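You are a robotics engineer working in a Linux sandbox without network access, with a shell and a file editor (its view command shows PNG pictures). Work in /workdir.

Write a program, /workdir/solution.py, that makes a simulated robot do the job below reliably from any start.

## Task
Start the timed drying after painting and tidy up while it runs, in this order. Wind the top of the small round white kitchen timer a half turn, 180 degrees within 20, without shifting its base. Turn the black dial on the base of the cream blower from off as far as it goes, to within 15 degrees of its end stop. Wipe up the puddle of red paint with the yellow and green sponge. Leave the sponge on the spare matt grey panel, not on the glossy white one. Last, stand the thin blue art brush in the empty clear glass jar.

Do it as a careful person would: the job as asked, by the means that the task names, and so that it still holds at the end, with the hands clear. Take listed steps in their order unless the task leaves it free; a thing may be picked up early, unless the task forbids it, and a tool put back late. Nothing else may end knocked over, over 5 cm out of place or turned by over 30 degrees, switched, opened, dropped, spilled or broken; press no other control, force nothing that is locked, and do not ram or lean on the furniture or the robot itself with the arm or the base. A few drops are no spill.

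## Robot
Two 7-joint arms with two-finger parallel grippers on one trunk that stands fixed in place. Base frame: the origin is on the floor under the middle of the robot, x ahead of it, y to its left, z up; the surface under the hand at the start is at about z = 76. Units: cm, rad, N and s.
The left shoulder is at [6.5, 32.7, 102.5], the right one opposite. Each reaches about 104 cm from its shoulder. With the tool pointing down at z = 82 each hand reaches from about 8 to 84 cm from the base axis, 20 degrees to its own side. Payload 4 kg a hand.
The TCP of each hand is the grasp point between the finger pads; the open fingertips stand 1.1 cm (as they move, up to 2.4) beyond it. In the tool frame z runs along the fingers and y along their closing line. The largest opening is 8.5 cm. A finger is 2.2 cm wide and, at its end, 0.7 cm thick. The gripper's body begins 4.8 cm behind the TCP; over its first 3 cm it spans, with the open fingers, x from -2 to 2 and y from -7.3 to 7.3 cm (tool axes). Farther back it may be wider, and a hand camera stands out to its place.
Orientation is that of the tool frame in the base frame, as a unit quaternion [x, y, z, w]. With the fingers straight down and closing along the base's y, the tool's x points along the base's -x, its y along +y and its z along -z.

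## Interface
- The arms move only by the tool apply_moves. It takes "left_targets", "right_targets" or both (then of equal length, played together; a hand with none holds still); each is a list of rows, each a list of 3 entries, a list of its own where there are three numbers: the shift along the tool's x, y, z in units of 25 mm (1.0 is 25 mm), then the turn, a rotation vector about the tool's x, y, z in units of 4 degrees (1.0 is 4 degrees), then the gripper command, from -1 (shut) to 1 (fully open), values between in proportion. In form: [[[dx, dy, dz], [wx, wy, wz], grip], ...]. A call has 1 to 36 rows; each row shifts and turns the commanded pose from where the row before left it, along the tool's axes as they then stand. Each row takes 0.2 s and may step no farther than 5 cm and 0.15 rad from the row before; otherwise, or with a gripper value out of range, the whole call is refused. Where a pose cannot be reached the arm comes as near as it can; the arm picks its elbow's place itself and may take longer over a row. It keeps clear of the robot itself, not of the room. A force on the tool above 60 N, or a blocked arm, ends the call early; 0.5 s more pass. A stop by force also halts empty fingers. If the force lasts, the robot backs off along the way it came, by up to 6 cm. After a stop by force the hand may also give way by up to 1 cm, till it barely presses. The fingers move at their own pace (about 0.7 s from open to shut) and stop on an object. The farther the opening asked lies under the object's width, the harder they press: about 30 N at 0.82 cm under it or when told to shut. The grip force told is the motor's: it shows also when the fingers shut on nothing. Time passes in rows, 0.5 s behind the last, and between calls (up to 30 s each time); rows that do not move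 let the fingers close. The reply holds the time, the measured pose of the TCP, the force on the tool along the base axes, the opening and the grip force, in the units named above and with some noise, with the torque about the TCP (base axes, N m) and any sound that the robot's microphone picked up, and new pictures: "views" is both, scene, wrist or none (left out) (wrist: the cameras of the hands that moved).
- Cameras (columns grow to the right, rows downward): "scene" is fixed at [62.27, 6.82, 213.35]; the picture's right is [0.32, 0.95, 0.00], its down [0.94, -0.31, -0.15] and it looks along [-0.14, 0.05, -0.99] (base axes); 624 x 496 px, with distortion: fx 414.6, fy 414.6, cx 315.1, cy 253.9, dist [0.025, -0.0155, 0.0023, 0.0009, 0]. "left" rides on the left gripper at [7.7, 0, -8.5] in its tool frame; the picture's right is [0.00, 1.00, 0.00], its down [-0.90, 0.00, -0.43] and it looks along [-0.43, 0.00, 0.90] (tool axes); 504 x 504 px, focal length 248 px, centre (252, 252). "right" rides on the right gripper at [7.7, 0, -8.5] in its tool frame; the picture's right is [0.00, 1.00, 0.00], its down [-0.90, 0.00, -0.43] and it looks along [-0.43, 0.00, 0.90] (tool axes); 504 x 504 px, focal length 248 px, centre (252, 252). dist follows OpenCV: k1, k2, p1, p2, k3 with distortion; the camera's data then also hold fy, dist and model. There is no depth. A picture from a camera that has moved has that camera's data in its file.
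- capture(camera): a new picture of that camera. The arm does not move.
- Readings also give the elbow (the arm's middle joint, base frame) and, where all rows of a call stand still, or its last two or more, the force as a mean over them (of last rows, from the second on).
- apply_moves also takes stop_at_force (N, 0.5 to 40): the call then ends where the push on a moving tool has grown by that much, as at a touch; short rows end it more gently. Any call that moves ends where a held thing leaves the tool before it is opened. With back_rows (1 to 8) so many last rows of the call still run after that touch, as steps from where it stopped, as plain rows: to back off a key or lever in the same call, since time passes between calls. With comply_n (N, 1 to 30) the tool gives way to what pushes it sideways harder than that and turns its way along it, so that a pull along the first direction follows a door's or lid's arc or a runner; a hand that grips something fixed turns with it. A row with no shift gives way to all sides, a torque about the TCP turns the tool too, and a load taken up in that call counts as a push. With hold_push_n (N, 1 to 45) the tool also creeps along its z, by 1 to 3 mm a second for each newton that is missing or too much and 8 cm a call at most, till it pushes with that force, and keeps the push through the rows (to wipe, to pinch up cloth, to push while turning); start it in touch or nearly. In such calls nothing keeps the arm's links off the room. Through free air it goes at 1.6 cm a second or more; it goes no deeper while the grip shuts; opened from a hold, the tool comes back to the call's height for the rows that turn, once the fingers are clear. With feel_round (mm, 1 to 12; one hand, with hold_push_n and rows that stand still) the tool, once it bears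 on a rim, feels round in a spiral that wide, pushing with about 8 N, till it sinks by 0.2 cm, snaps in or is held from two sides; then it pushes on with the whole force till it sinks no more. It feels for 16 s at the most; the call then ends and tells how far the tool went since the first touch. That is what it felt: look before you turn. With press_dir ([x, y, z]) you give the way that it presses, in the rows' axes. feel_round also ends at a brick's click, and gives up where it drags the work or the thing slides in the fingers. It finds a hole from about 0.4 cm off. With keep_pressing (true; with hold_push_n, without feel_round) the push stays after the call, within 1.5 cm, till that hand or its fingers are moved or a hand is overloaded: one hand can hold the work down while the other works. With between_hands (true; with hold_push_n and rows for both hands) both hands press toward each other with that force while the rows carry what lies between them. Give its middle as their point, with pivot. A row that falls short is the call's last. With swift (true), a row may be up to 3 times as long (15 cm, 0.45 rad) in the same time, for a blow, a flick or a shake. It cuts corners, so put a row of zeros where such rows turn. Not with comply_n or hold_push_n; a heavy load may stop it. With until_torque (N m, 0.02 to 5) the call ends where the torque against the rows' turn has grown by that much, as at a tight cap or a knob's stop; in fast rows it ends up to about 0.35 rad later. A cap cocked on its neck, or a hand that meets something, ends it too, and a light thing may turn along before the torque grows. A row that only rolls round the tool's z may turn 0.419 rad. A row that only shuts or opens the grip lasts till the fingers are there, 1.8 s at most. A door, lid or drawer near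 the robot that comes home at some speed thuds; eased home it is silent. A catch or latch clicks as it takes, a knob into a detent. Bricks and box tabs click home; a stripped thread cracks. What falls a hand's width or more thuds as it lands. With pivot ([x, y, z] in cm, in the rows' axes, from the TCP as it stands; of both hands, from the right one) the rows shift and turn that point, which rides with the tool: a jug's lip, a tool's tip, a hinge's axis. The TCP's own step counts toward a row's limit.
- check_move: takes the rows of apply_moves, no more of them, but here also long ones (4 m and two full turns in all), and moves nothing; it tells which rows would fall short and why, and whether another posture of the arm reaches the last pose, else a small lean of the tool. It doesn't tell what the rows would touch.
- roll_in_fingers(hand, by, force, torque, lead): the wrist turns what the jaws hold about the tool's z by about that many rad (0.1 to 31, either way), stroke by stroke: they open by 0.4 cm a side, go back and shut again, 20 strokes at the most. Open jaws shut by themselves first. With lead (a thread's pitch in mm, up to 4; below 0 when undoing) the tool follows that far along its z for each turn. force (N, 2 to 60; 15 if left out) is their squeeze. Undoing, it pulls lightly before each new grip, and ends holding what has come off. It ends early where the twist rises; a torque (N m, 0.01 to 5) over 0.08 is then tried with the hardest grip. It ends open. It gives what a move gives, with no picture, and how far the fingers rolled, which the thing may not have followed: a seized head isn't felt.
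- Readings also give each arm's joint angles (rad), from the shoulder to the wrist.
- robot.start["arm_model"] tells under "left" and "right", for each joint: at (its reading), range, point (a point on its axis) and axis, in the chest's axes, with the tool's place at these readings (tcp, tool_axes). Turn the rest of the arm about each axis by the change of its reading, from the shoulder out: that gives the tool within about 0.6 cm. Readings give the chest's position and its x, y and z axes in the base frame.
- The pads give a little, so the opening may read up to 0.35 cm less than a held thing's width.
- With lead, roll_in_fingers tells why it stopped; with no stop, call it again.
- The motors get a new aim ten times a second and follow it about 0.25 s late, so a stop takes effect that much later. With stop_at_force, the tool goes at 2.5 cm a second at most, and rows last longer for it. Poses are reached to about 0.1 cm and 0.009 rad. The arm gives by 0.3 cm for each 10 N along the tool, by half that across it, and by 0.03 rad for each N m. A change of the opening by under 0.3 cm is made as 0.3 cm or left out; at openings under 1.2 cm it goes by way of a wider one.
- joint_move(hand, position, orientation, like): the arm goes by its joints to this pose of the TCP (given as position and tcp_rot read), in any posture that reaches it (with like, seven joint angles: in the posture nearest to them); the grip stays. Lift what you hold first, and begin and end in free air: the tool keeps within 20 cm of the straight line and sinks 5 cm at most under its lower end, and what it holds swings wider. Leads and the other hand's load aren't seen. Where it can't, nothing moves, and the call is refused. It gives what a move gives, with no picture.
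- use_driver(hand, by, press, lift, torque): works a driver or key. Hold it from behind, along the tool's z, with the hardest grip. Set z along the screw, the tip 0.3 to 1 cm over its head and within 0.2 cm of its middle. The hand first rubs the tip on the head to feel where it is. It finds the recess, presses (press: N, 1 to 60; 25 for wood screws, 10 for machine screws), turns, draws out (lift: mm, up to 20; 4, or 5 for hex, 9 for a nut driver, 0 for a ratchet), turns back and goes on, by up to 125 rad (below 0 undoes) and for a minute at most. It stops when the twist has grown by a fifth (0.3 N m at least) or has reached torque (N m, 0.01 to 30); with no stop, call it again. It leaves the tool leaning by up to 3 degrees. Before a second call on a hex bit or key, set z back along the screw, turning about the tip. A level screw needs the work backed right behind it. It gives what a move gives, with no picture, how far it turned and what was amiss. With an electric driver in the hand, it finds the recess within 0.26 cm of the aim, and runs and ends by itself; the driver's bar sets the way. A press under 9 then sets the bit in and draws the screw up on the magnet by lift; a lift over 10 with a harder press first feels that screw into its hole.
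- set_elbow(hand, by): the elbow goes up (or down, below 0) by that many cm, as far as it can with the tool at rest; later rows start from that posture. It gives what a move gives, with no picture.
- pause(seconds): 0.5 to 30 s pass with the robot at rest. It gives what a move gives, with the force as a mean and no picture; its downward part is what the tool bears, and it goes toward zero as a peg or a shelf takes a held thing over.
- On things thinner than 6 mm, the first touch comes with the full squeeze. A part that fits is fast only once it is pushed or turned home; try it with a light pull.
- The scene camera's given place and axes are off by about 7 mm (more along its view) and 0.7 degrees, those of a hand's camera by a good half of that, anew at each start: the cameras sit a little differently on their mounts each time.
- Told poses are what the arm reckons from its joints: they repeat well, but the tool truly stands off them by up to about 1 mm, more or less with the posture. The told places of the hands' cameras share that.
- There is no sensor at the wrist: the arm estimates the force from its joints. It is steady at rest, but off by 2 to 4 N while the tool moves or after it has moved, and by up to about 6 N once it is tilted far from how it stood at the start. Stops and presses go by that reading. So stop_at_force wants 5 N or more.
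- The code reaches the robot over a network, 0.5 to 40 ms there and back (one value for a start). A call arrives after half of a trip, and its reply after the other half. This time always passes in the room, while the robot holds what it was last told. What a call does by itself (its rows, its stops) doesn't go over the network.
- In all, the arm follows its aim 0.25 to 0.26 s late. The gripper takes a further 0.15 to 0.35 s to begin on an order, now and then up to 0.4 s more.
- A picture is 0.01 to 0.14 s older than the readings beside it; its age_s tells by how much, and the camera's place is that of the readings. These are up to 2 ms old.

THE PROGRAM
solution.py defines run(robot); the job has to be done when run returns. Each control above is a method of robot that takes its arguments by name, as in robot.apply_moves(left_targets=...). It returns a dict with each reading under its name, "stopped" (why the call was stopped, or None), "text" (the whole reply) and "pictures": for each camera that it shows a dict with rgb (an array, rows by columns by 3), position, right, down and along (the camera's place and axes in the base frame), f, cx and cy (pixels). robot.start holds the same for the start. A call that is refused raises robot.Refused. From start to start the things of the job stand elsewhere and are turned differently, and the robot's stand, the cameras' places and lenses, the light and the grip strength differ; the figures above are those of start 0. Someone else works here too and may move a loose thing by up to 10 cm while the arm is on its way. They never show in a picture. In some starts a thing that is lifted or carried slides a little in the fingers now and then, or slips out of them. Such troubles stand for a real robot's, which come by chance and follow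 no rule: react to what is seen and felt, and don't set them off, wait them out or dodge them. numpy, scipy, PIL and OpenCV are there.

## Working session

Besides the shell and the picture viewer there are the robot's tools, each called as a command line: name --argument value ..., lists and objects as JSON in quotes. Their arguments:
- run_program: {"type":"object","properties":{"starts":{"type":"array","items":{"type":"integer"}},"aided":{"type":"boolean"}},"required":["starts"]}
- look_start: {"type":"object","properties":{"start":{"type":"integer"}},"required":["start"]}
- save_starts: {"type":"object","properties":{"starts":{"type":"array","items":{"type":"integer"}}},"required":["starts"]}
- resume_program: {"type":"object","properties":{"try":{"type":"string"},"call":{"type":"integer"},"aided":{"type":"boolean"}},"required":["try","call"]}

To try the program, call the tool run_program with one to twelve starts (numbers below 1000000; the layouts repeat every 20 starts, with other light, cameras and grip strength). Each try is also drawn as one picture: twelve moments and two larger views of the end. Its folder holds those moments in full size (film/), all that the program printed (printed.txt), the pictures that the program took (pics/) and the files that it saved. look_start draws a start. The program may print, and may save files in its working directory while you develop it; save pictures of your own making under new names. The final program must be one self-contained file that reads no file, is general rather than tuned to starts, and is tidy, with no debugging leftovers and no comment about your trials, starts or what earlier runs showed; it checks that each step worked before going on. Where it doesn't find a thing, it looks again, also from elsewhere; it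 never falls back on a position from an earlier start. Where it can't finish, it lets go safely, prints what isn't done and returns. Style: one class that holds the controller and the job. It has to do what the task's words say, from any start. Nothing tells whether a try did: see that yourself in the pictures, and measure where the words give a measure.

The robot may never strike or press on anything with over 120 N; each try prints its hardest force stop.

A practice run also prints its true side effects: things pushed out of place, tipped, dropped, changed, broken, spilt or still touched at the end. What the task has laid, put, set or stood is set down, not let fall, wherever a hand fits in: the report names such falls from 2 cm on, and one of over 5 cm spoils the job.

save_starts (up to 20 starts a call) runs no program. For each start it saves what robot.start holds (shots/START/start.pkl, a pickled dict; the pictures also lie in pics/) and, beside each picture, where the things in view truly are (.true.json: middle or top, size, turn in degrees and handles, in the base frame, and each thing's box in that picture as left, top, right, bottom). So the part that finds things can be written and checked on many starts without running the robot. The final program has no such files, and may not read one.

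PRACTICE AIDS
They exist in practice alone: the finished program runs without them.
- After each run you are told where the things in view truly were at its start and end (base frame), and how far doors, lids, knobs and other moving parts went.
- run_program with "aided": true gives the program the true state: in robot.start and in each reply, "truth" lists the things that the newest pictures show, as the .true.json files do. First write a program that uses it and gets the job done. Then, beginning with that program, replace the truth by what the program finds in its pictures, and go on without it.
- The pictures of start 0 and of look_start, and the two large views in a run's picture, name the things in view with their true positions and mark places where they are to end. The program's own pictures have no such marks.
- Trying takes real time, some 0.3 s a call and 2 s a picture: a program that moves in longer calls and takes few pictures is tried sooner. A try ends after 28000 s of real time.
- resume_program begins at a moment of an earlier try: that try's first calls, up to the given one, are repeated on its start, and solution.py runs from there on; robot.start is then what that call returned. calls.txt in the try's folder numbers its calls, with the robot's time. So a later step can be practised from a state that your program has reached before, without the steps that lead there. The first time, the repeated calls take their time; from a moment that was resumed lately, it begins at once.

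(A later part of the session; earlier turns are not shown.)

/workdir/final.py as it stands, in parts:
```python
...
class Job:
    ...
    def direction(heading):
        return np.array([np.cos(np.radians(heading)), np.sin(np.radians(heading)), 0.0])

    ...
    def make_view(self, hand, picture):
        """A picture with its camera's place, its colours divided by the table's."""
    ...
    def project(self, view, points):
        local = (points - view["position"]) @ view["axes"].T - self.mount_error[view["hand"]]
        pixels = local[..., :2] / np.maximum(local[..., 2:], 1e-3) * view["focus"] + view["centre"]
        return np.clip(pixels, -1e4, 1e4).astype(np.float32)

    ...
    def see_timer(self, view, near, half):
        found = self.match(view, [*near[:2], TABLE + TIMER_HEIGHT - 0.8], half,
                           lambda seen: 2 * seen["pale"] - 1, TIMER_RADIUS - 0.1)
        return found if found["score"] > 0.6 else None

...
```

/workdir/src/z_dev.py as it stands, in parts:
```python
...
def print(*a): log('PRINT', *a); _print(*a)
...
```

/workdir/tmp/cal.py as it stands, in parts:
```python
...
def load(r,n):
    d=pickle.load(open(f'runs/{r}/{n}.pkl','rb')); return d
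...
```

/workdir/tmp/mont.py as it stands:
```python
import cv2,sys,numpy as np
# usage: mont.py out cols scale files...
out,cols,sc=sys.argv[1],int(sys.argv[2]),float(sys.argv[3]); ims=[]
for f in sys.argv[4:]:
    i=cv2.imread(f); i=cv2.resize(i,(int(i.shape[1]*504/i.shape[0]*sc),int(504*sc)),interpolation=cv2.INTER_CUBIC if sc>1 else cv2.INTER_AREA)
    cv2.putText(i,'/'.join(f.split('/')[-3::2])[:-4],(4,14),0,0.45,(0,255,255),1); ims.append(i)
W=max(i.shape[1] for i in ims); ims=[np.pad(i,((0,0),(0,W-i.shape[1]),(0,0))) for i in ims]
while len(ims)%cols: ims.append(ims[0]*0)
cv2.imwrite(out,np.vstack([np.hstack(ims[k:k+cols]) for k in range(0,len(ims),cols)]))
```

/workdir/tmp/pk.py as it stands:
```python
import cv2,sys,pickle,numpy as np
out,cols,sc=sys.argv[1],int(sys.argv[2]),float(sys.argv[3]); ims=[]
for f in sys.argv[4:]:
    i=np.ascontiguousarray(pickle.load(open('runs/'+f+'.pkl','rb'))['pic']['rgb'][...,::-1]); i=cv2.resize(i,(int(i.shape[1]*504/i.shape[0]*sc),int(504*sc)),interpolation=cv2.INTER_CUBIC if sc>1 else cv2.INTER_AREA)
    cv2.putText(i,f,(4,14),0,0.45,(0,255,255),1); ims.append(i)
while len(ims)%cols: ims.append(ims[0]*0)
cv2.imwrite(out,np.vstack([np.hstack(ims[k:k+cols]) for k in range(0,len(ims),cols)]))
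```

run_program --starts '[1,2]' --aided true

```text
start 1: the program ran to its end; ended at 291 s after 209 calls; force stops 1, the hardest at 60 N; side effects: dryer was pushed out of place; sponge was laid on the spill, not wiped over it; picture: runs/008_start1/film.png
truly, at the start (base frame, cm): dial middle [72.1, 17.5, 80.8], turned to 0.0 degrees (shut 0.0, open 355.0); blower dial middle [91.8, 10.9, 81.3], turned to -0.0 degrees (shut 0.0, open 100.0); sponge middle [36.5, -5.8, 77.6]; bare panel top [32.2, -34.1, 76.8], turned -138.0 degrees; art brush middle [30.8, 50.6, 76.5], turned -91.0 degrees; rinsing jar middle [40.5, 36.3, 80.7], turned 165.0 degrees; large long pebble middle [49.5, -5.8, 76.8], turned -49.0 degrees; large long pebble middle [49.2, -3.1, 76.8], turned 97.0 degrees; round pebble middle [50.6, -4.9, 76.7], turned -37.0 degrees; large angular pebble middle [50.8, -1.7, 77.0], turned 99.0 degrees; small veined angular pebble middle [49.8, -11.4, 76.8], turned 37.0 degrees; angular pebble middle [52.3, -5.7, 76.8], turned 97.0 degrees; large veined round pebble middle [52.3, -3.6, 76.9], turned 54.0 degrees; large speckled angular pebble middle [50.0, -13.4, 77.0], turned 53.0 degrees; speckled round pebble middle [49.7, 0.4, 76.8], turned -159.0 degrees; small angular pebble middle [51.2, -11.5, 76.7], turned -151.0 degrees
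truly, at the end (base frame, cm): dial middle [72.0, 16.4, 80.8], turned to 166.9 degrees (shut 0.0, open 355.0); blower dial middle [101.1, 26.2, 81.3], turned to 0.0 degrees (shut 0.0, open 100.0); sponge middle [36.5, -5.8, 77.6]; bare panel top [32.2, -34.1, 76.8], turned -138.0 degrees; art brush middle [30.8, 50.6, 76.5], turned -91.0 degrees; rinsing jar middle [40.5, 36.3, 80.7], turned 165.0 degrees; round pebble middle [49.4, -29.8, 76.7], turned 66.0 degrees; small long pebble middle [50.7, -30.6, 76.6], turned -165.0 degrees; round pebble middle [49.4, -28.0, 76.7], turned -12.0 degrees; bare panel middle [32.2, -34.1, 76.4], turned -136.0 degrees; veined angular pebble middle [50.9, -29.0, 76.9], turned 114.0 degrees; round pebble middle [52.3, -30.0, 76.8], turned 47.0 degrees; angular pebble middle [50.8, -26.8, 76.9], turned -129.0 degrees; small veined chipped pebble middle [49.3, -26.3, 76.6], turned 115.0 degrees; angular pebble middle [52.2, -28.6, 76.8], turned -104.0 degrees; veined round pebble middle [54.1, -29.6, 77.0], turned -78.0 degrees
truly, parts that move: dial turns from 0 (shut) to 355 (open) degrees: 0 at the start, 0 to 187.8 on the way, 166.9 at the end; blower dial turns from 0 (shut) to 100 (open) degrees: -0 at the start, -0 to -0 on the way, 0 at the end; blower fan turns from 0 (shut) to 360 (open) degrees: -7.9 at the start, -8.5 to -7.9 on the way, -8.5 at the end
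wind_timer: the timer's base did not stay put
turn_dial: the fingers can't get round the dial
turn_dial: the fingers can't get round the dial
turn_dial: the fingers can't get round the dial
Not done: turn the blower's dial; wipe up the paint; leave the sponge on the grey panel; stand the brush in the jar

start 2: the program ran to its end; ended at 343 s after 250 calls; force stops 0; side effects: sponge was laid on the spill, not wiped over it; picture: runs/008_start2/film.png
truly, at the start (base frame, cm): dial middle [70.5, -8.1, 80.8], turned to 0.0 degrees (shut 0.0, open 355.0); blower dial middle [91.8, 5.9, 81.3], turned to -0.0 degrees (shut 0.0, open 100.0); sponge middle [33.1, -8.4, 77.6]; bare panel top [30.2, -33.2, 76.8], turned -160.0 degrees; art brush middle [40.6, 63.9, 76.5], turned -33.0 degrees; rinsing jar middle [44.6, 18.2, 80.7], turned 107.0 degrees; large long pebble middle [49.5, -10.8, 76.8], turned -49.0 degrees; large long pebble middle [49.2, -8.1, 76.8], turned 97.0 degrees; small veined angular pebble middle [49.8, -16.4, 76.8], turned 37.0 degrees; small long pebble middle [48.9, -17.4, 76.6], turned -97.0 degrees; round pebble middle [50.6, -9.9, 76.7], turned -37.0 degrees; large speckled angular pebble middle [50.0, -18.4, 77.0], turned 53.0 degrees; small angular pebble middle [51.2, -16.5, 76.7], turned -151.0 degrees; large angular pebble middle [50.8, -6.7, 77.0], turned 99.0 degrees; angular pebble middle [52.3, -10.7, 76.8], turned 97.0 degrees; large veined round pebble middle [52.3, -8.6, 76.9], turned 54.0 degrees
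truly, at the end (base frame, cm): dial middle [70.9, -8.3, 80.8], turned to 159.1 degrees (shut 0.0, open 355.0); blower dial middle [95.3, 1.9, 81.3], turned to 0.0 degrees (shut 0.0, open 100.0); sponge middle [33.1, -8.4, 77.6]; bare panel top [30.2, -33.2, 76.8], turned -160.0 degrees; art brush middle [40.6, 63.9, 76.5], turned -33.0 degrees; rinsing jar middle [44.6, 18.2, 80.7], turned 107.0 degrees; round pebble middle [49.4, -34.8, 76.7], turned 66.0 degrees; round pebble middle [49.4, -33.0, 76.7], turned -12.0 degrees; veined angular pebble middle [50.9, -34.0, 76.9], turned 114.0 degrees; small veined chipped pebble middle [49.3, -31.3, 76.6], turned 115.0 degrees; small long pebble middle [50.7, -35.6, 76.6], turned -165.0 degrees; angular pebble middle [50.8, -31.8, 76.9], turned -129.0 degrees; small round pebble middle [49.0, -29.8, 76.6], turned 35.0 degrees; round pebble middle [52.3, -35.0, 76.8], turned 47.0 degrees; long pebble middle [50.2, -29.9, 76.7], turned 79.0 degrees; round pebble middle [49.3, -28.6, 76.7], turned -23.0 degrees
truly, parts that move: dial turns from 0 (shut) to 355 (open) degrees: 0 at the start, 0 to 185.8 on the way, 159.1 at the end; blower dial turns from 0 (shut) to 100 (open) degrees: -0 at the start, -0 to -0 on the way, 0 at the end; blower fan turns from 0 (shut) to 360 (open) degrees: -0.7 at the start, -27.2 to -0.7 on the way, -27.2 at the end
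turn_dial: the fingers can't get round the dial
turn_dial: the fingers can't get round the dial
turn_dial: the fingers can't get round the dial
Not done: turn the blower's dial; wipe up the paint; leave the sponge on the grey panel; stand the brush in the jar
```

```bash
cd /workdir; sed -n '/STEP wind/,$p' runs/008_start1/log.txt | cut -c1-190 | head -75
```

```text
STEP wind_timer 36.8
  t=43.5 l n=12 p=[72.32 17.31 94.2 ] h=18.2 t=-0.0 F=[-1.1, 1.4, 1.0] Tz=0.03 w=8.51 g=0.1   
  t=44.2 l n=1 p=[72.32 17.33 94.22] h=18.2 t=-0.0 F=[-1.1, 1.4, 0.9] Tz=0.03 w=8.51 g=0.1   
  LOOK v07 left {'dial': 0.0, 'blower dial': -0.0} {'base': 108.0}
  SPOT timer v07 [72.5 17.4] s=0.91 h=0 err [ 0.4 -0.1]
  t=45.8 l n=5 p=[72.5  17.42 86.68] h=18.2 t=-0.0 F=[-0.5, -0.1, 1.9] Tz=0.03 w=8.51 g=0.0   
  LOOK v08 left {'dial': 0.0, 'blower dial': -0.0} {'base': 108.0}
  SPOT timer v08 [72.35 17.34] s=0.86 h=0 err [ 0.25 -0.16]
  t=46.8 l n=2 p=[72.39 17.38 86.18] h=18.2 t=-0.0 F=[0.0, 0.7, 0.2] Tz=0.14 w=8.51 g=0.0   
  t=49.2 l n=9 p=[72.26 17.35 82.18] h=18.6 t=-0.0 F=[-1.1, 0.6, 2.8] Tz=0.02 w=8.51 g=0.1 {'stop_at_force': 6}  
  LOOK v09 left {'dial': 0.0, 'blower dial': -0.0} {'base': 108.0}
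  SPOT timer v09 [72.1  17.24] s=0.81 h=0 err [-0.   -0.26]
  t=50.2 l n=2 p=[72.18 17.22 82.19] h=18.2 t=-0.0 F=[-0.6, -0.6, 1.6] Tz=0.04 w=8.51 g=0.1   
  t=51.1 l n=2 p=[72.06 17.22 82.21] h=18.2 t=-0.3 F=[0.0, -0.6, 1.6] Tz=0.01 w=8.51 g=0.0   
  t=52.9 l n=1 p=[72.08 17.24 82.3 ] h=18.2 t=0.1 F=[-0.4, 0.2, 2.6] Tz=0.11 w=6.22 g=40.8   
  t=54.7 l n=6 p=[72.05 17.27 82.31] h=18.2 t=0.5 F=[-0.5, 0.5, 18.3] Tz=0.06 w=6.22 g=40.5   
  t=57.2 l n=10 p=[72.08 17.31 82.3 ] h=-47.4 t=0.9 F=[-0.8, 2.9, 18.1] Tz=0.01 w=6.22 g=40.5   
  t=58.3 l n=3 p=[72.13 17.28 82.33] h=-47.4 t=0.4 F=[0.9, 2.5, 4.2] Tz=0.0 w=6.22 g=39.7   
  t=59.9 l n=1 p=[72.11 17.26 82.32] h=-47.4 t=0.4 F=[0.8, 1.9, 0.7] Tz=-0.05 w=8.51 g=0.1   
  LOOK v10 left {'dial': 65.8, 'blower dial': -0.0} {'base': 108.0}
  SPOT timer v10 [71.87 17.04] s=0.79 h=0 err [-0.33 -0.16]
  t=62.5 l n=10 p=[71.89 17.07 82.1 ] h=18.2 t=-0.1 F=[0.6, 0.6, 1.0] Tz=0.08 w=8.51 g=0.0   
  t=64.5 l n=1 p=[71.88 17.09 82.14] h=18.3 t=-0.1 F=[0.2, 0.3, 0.7] Tz=0.04 w=6.14 g=39.7   
  t=66.1 l n=5 p=[71.87 17.08 82.13] h=18.3 t=0.3 F=[0.7, 0.2, 13.1] Tz=0.01 w=6.14 g=40.0   
  t=68.6 l n=10 p=[72.01 17.25 82.13] h=-47.2 t=0.7 F=[2.8, 1.1, 14.2] Tz=0.04 w=6.14 g=40.7   
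  t=69.7 l n=3 p=[71.84 17.03 82.14] h=-47.4 t=0.1 F=[0.2, 0.4, 1.2] Tz=-0.02 w=6.14 g=39.9   
  t=70.9 l n=1 p=[71.84 17.03 82.14] h=-47.4 t=0.1 F=[0.1, -0.5, 1.0] Tz=-0.03 w=8.51 g=0.0   
  LOOK v11 left {'dial': 130.1, 'blower dial': -0.0} {'base': 107.0}
  SPOT timer v11 [71.75 16.6 ] s=0.79 h=0 err [-0.35 -0.2 ]
  t=73.5 l n=10 p=[71.73 16.56 82.13] h=18.1 t=0.1 F=[0.5, -0.6, 0.4] Tz=0.02 w=8.51 g=0.0   
  t=75.3 l n=1 p=[71.76 16.59 82.17] h=18.1 t=0.2 F=[0.4, 0.1, 0.7] Tz=0.04 w=6.14 g=40.8   
  t=77.0 l n=6 p=[71.75 16.59 82.16] h=18.2 t=0.1 F=[0.7, 0.8, 12.4] Tz=-0.01 w=6.14 g=40.9   
  t=78.2 l n=3 p=[71.75 16.59 82.16] h=18.2 t=0.2 F=[-1.0, 1.4, 16.3] Tz=0.0 w=6.14 g=40.6   
  t=80.5 l n=9 p=[71.86 16.8  82.17] h=-40.9 t=0.7 F=[1.0, 2.3, 18.0] Tz=0.07 w=6.14 g=40.5   
  t=81.7 l n=3 p=[71.74 16.62 82.18] h=-41.1 t=0.0 F=[-1.7, 1.1, 1.3] Tz=-0.02 w=6.14 g=40.3   
  t=83.0 l n=1 p=[71.74 16.62 82.18] h=-41.1 t=-0.5 F=[-1.2, -0.3, 2.3] Tz=0.04 w=8.51 g=0.0   
  LOOK v12 left {'dial': 187.6, 'blower dial': -0.0} {'base': 106.0}
  SPOT timer v12 [71.76 16.15] s=0.79 h=0 err [-0.24 -0.25]
PRINT wind_timer: the timer's base did not stay put
  t=85.0 l n=7 p=[71.75 16.54 94.97] h=-41.1 t=-0.5 F=[0.3, -0.1, 0.9] Tz=0.04 w=8.51 g=0.0   
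  t=88.0 l n=12 p=[ 42.06  36.25 111.9 ] h=-0.2 t=0.1 F=[0.2, 0.0, 0.8] Tz=0.12 w=8.51 g=0.0   
  t=89.0 r n=2 p=[ 41.92 -36.07 111.94] h=0.0 t=-0.1 F=[0.3, -1.1, -0.8] Tz=0.25 w=8.51 g=0.1   
  t=89.9 r n=2 p=[ 41.97 -35.95 111.98] h=0.1 t=-0.1 F=[0.3, -1.0, -1.0] Tz=-0.02 w=8.51 g=0.1   
  t=93.0 l n=12 p=[71.76 16.13 94.13] h=17.0 t=0.0 F=[-0.7, 0.8, 1.0] Tz=0.15 w=8.51 g=0.0   
  t=93.7 l n=1 p=[71.76 16.14 94.16] h=17.0 t=0.0 F=[-0.7, 0.7, 0.9] Tz=0.15 w=8.51 g=0.0   
  LOOK v13 left {'dial': 186.6, 'blower dial': -0.0} {'base': 106.0}
  SPOT timer v13 [72.43 16.26] s=0.91 h=0 err [ 0.43 -0.14]
  t=95.1 l n=4 p=[72.46 16.26 86.67] h=17.0 t=0.0 F=[-0.6, -0.4, 1.4] Tz=0.07 w=8.51 g=0.1   
  LOOK v14 left {'dial': 186.4, 'blower dial': -0.0} {'base': 106.0}
  SPOT timer v14 [72.29 16.19] s=0.86 h=0 err [ 0.29 -0.21]
  t=96.1 l n=2 p=[72.28 16.24 86.26] h=17.0 t=0.0 F=[1.5, -0.3, 1.6] Tz=0.08 w=8.51 g=0.0   
  t=98.7 l n=10 p=[72.31 16.1  82.16] h=17.6 t=-0.4 F=[0.1, 0.0, 2.4] Tz=0.18 w=8.51 g=0.1 {'stop_at_force': 6}  
  LOOK v15 left {'dial': 186.1, 'blower dial': -0.0} {'base': 106.0}
  SPOT timer v15 [72.06 16.15] s=0.80 h=0 err [ 0.06 -0.25]
  t=99.7 l n=2 p=[72.06 16.13 82.25] h=17.1 t=0.3 F=[0.1, 0.3, 0.6] Tz=0.15 w=8.51 g=0.1   
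  t=101.4 l n=6 p=[72.05 16.12 94.15] h=17.0 t=0.0 F=[-0.4, -0.1, 1.4] Tz=0.08 w=8.51 g=0.0   
END wind_timer True 101.4 cpu 0.4 wound 191.0 dialled 0.0
STEP turn_dial 101.4
  t=103.8 l n=8 p=[87.59 10.08 94.53] h=5.1 t=37.8 F=[-1.0, 1.7, 1.8] Tz=-0.1 w=8.51 g=0.0   
  t=105.1 l n=1 p=[87.6  10.09 94.53] h=5.1 t=37.9 F=[-1.1, 1.7, 1.9] Tz=-0.1 w=5.03 g=0.0   
  LOOK v16 left {'dial': 185.4, 'blower dial': -0.0} {'base': 106.0}
  SPOT dial v16 [91.97 10.7 ] s=0.85 h=10 err [ 0.17 -0.2 ]
  t=107.4 l n=5 p=[91.87  9.53 87.9 ] h=4.4 t=38.8 F=[-4.5, -5.2, 10.6] Tz=-0.42 w=5.37 g=5.7   
  LOOK v17 left {'dial': 185.2, 'blower dial': 0.0} {'base': 106.0}
  SPOT dial v17 [92.88 11.51] s=0.63 h=10 err [ 0.08 -0.09]
  t=108.4 l n=2 p=[92.87 12.46 85.92] h=6.0 t=37.5 F=[0.1, -0.2, 1.8] Tz=-0.17 w=5.11 g=0.1   
  t=110.2 l n=5 p=[92.88 12.7  94.22] h=5.9 t=37.5 F=[1.0, 0.2, 2.2] Tz=0.14 w=5.03 g=0.0   
  t=111.9 l n=3 p=[88.06 10.95 94.52] h=6.0 t=38.2 F=[0.9, 1.3, 2.2] Tz=0.0 w=5.03 g=0.2   
  t=112.6 l n=1 p=[88.08 10.95 94.47] h=6.0 t=38.1 F=[0.7, 1.2, 1.8] Tz=0.05 w=5.03 g=0.1   
  LOOK v18 left {'dial': 184.7, 'blower dial': 0.0} {'base': 106.0}
  SPOT dial v18 [94.09 13.77] s=0.86 h=6 err [ 0.29 -0.13]
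  t=113.7 l n=2 p=[88.11 10.96 94.52] h=5.9 t=37.8 F=[0.5, 1.1, 3.1] Tz=-0.12 w=5.03 g=0.0   
  t=114.9 l n=2 p=[88.62 13.02 94.49] h=7.1 t=41.9 F=[1.6, 1.0, 1.5] Tz=-0.01 w=5.03 g=0.2   
  t=115.6 l n=1 p=[88.63 12.99 94.48] h=7.2 t=41.9 F=[1.6, 0.9, 1.5] Tz=-0.01 w=5.03 g=0.1   
  LOOK v19 left {'dial': 184.4, 'blower dial': 0.0} {'base': 106.0}
```

View /workdir/runs/008_start1/film.png

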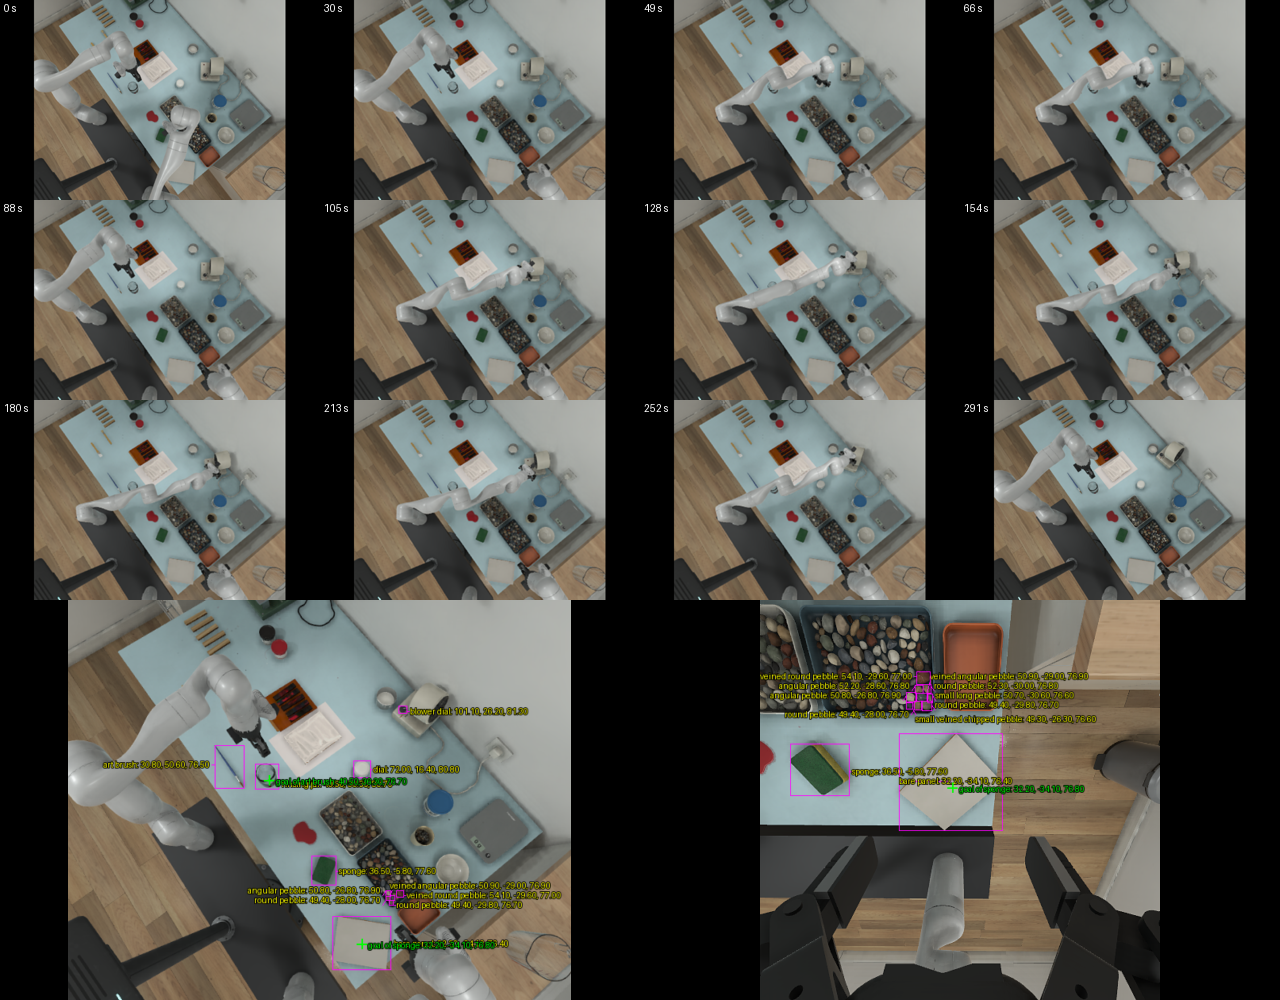

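```bash
cd /workdir; python tmp/pk.py tmp/m0.png 4 0.95 008_start1/{v05,v16,v17} 006_start1/knob;  python tmp/mont.py tmp/m1.png 4 0.95 runs/004_start10/pics/{030,033,036,051}_left.png; python -c "
import cv2,numpy as np
cv2.imwrite('tmp/m0.png',np.vstack([cv2.imread('tmp/m0.png'),cv2.imread('tmp/m1.png')]))"
```

```text
(no output)
```

View /workdir/tmp/m0.png

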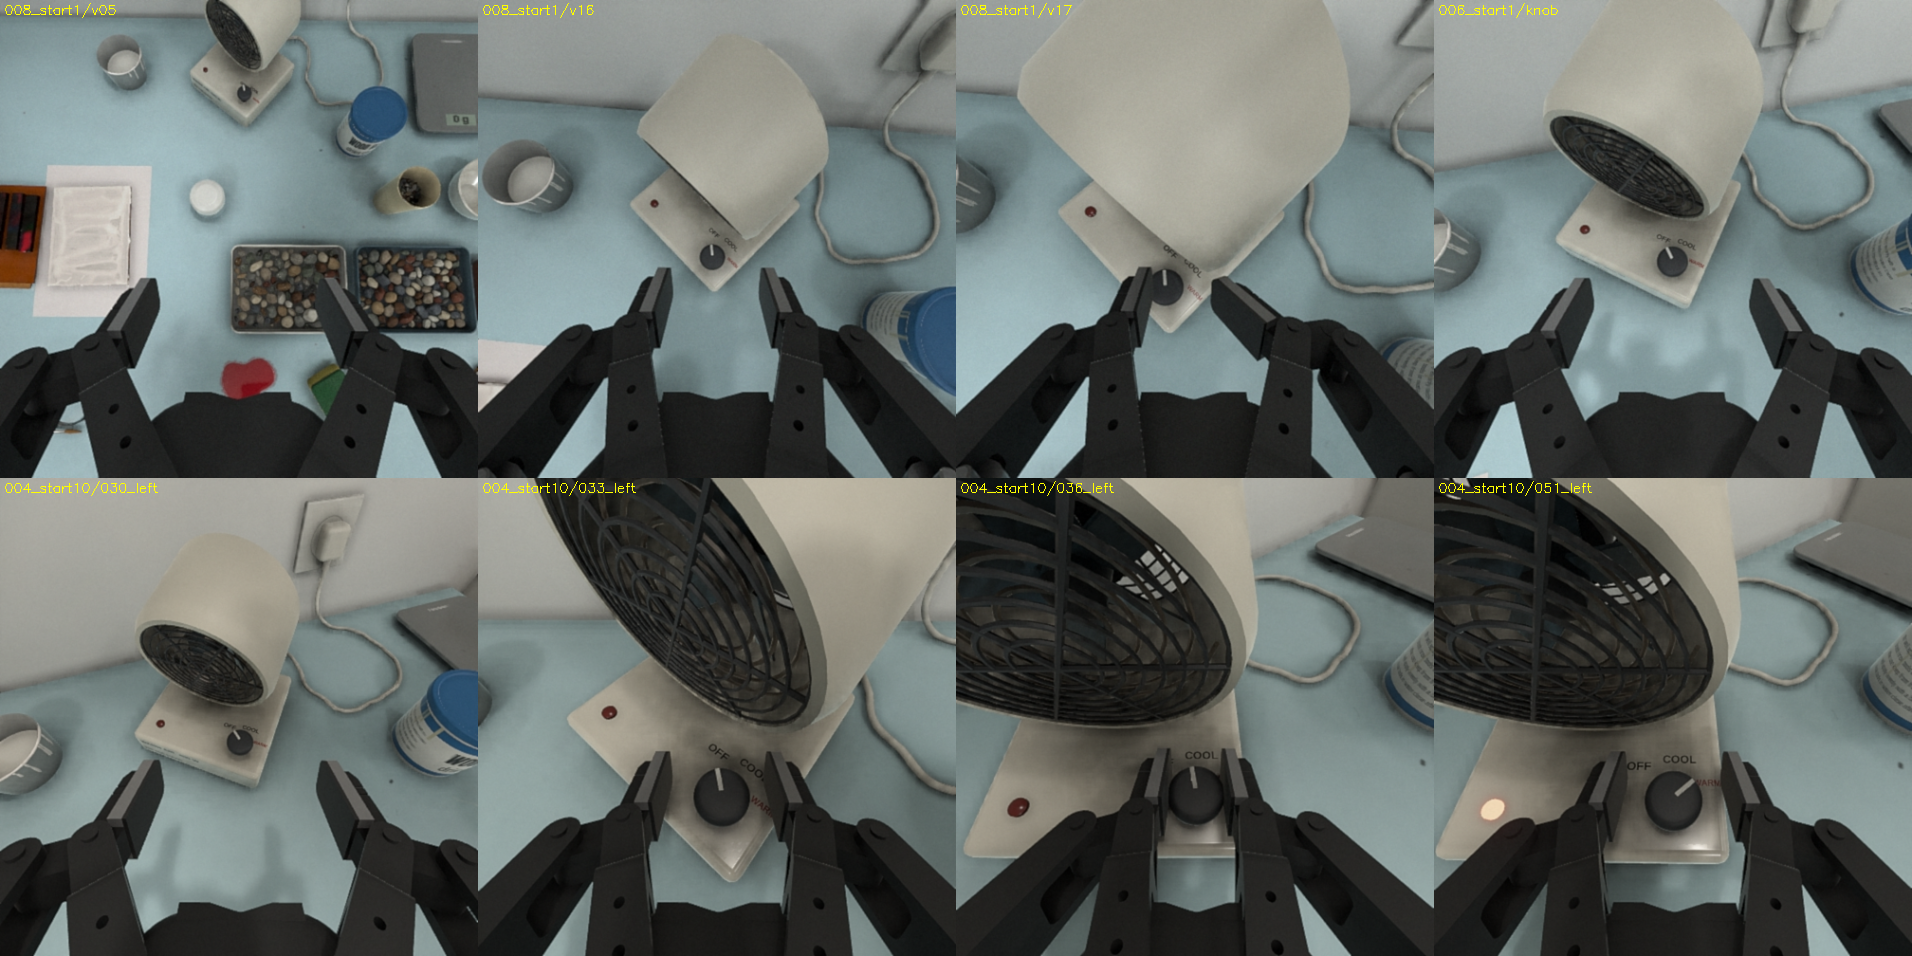

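```bash
cd /workdir; cat > tmp/t4.py <<'E'
import pickle,json,numpy as np
from scipy.optimize import least_squares
np.set_printoptions(precision=2,suppress=True)
def rays(pic,pts,off,K):
    pts=(np.array(pts,float)-off)/0.95
    d=np.array(pic['along'])+np.outer((pts[:,0]-252)/248.2,pic['right'])+np.outer((pts[:,1]-252)/248.2,pic['down'])
    return np.array(pic['position'])-K,d
J=lambda n:json.load(open(f'runs/004_start10/pics/{n}_left.json'))
a=pickle.load(open('runs/006_start1/knob.pkl','rb'))['pic']; v5=pickle.load(open('runs/008_start1/v05.pkl','rb'))['pic']
K1=np.array([91.8,10.9,76]);K2=np.array([96.8,.9,76])
R=[rays(a,[(1544,120),(1553,110),(1600,116),(1650,142),(1695,182),(1712,208),(1700,220),(1660,216),(1610,192),(1565,153)],(1434,0),K1),
 rays(J('033'),[(715,478),(770,535),(812,605),(827,670),(815,722),(790,733),(740,722),(680,688),(620,630),(570,550)],(478,478),K2),
 rays(J('030'),[(136,632),(160,620),(210,630),(250,660),(268,695),(255,708),(215,706),(165,680)],(0,478),K2),
 rays(v5,[(206,15),(215,40),(240,66),(258,71),(262,58),(250,28),(228,3)],(0,0),K1)]
def res(x):
    n=np.array([np.cos(x[3])*np.cos(x[4]),np.sin(x[3])*np.cos(x[4]),np.sin(x[4])]); o=[]
    for p,d in R:
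        P=p+d*(((x[:3]-p)@n)/(d@n))[:,None]; o+=list((np.linalg.norm(P-x[:3],axis=1)-x[5])*abs(d@n)/np.linalg.norm(d,axis=1))
    return o
f=least_squares(res,[5,2,14,-0.7,0,6]); x=f.x; print(x,np.degrees(x[3:5]),np.abs(f.fun).max())
b=np.array([np.cos(x[3]),np.sin(x[3]),0]); print('back',x[:3]@b,'left',x[:3]@np.cross([0,0,1],b))
E
python tmp/t4.py
```

```text
[ 4.43  1.93 11.66 -0.71  0.2   6.17] [-40.76  11.47] 0.47165600233454524
back 2.0951053860715523 left 4.355867154081032
```

```bash
cd /workdir; cat > tmp/ov.py <<'E'
import sys,pickle,types
exec(open('/workdir/final.py').read())
np.set_printoptions(precision=2,suppress=True,linewidth=170)
def load(f):
    d=pickle.load(open('/workdir/runs/'+f+'.pkl','rb')); j=Job(types.SimpleNamespace(start=pickle.load(open('/workdir/shots/1/start.pkl','rb'))))
    h=d['cam']; j.mount_error[h]=d['error']
    if d['tint'] is not None: j.table_tint[h]=d['tint']
    return j,j.make_view(h,d['pic']),d,{t['name']:t for t in d['truth']}
def draw(j,v,im,P,c,k,off=(0,0),closed=False):
    cv2.polylines(im,[np.int32((j.project(v,np.array(P))-off+0.5)*k*16)],closed,c,1,cv2.LINE_AA,4)
def circ(c,r): return np.array([c+r*Job.direction(a) for a in range(0,361,6)])
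if __name__=='__main__':
  ims=[]
  for f in sys.argv[1:]:
    j,v,d,T=load(f); p,R=d['pose']; print(d['error'],R.T@(v['position']-p))
    im=cv2.resize(np.ascontiguousarray(d['pic']['rgb'][190:390,120:390,::-1]),None,fx=3.4,fy=3.4,interpolation=cv2.INTER_CUBIC)
    for s in(1,-1): draw(j,v,im,np.array([[-1.1,4.26,-1.6],[-1.1,4.26,1.],[1.05,4.26,1.],[1.05,4.96,1.],[1.05,4.96,0.5]])*[1,s,1]@R.T+p,(0,0,255),3.4,(120,190))
    c=np.array(T['dial']['centre']); c[2]=81.4; draw(j,v,im,circ(c,3.05),(0,255,0),3.4,(120,190))
    t=j.see_timer(v,c,3); print(t['place']-c); draw(j,v,im,circ(t['place'],3.0),(255,0,0),3.4,(120,190))
    ims.append(im)
  cv2.imwrite('tmp/v.png',np.vstack([np.hstack(ims[:2]),np.hstack(ims[2:])]))
E
python tmp/ov.py 008_start1/v07 008_start1/v09 008_start1/v10 008_start2/v09; grep -E "SPOT timer" runs/008_start2/log.txt
```

```text
[ 0.42 -0.18 -1.43] [ 7.72 -0.1  -8.43]
[ 0.39 -0.1   0.  ]
[ 0.42 -0.18 -1.43] [ 7.74 -0.09 -8.45]
[ 0.   -0.26  0.  ]
[ 0.42 -0.18 -1.43] [ 7.59 -0.07 -8.47]
[-0.33 -0.17 -0.  ]
[-0.01  0.2   0.39] [ 7.59  0.05 -8.38]
[-0.05  0.15  0.  ]
  SPOT timer v02 [70.31 -8.25] s=0.91 h=0 err [-0.19 -0.15]
  SPOT timer v05 [70.12 -8.14] s=0.86 h=0 err [-0.38 -0.04]
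  SPOT timer v06 [39.61  7.67] s=0.64 h=0 err [-30.89  15.77]
  SPOT timer v07 [70.43 -8.02] s=0.94 h=0 err [-0.07  0.08]
  SPOT timer v08 [70.46 -7.94] s=0.91 h=0 err [-0.04  0.16]
  SPOT timer v09 [70.45 -7.95] s=0.79 h=0 err [-0.05  0.15]
  SPOT timer v10 [70.72 -8.06] s=0.68 h=0 err [ 0.32 -0.06]
  SPOT timer v11 [70.94 -8.26] s=0.70 h=0 err [ 0.34 -0.06]
  SPOT timer v12 [71.14 -8.36] s=0.69 h=0 err [ 0.24 -0.06]
```

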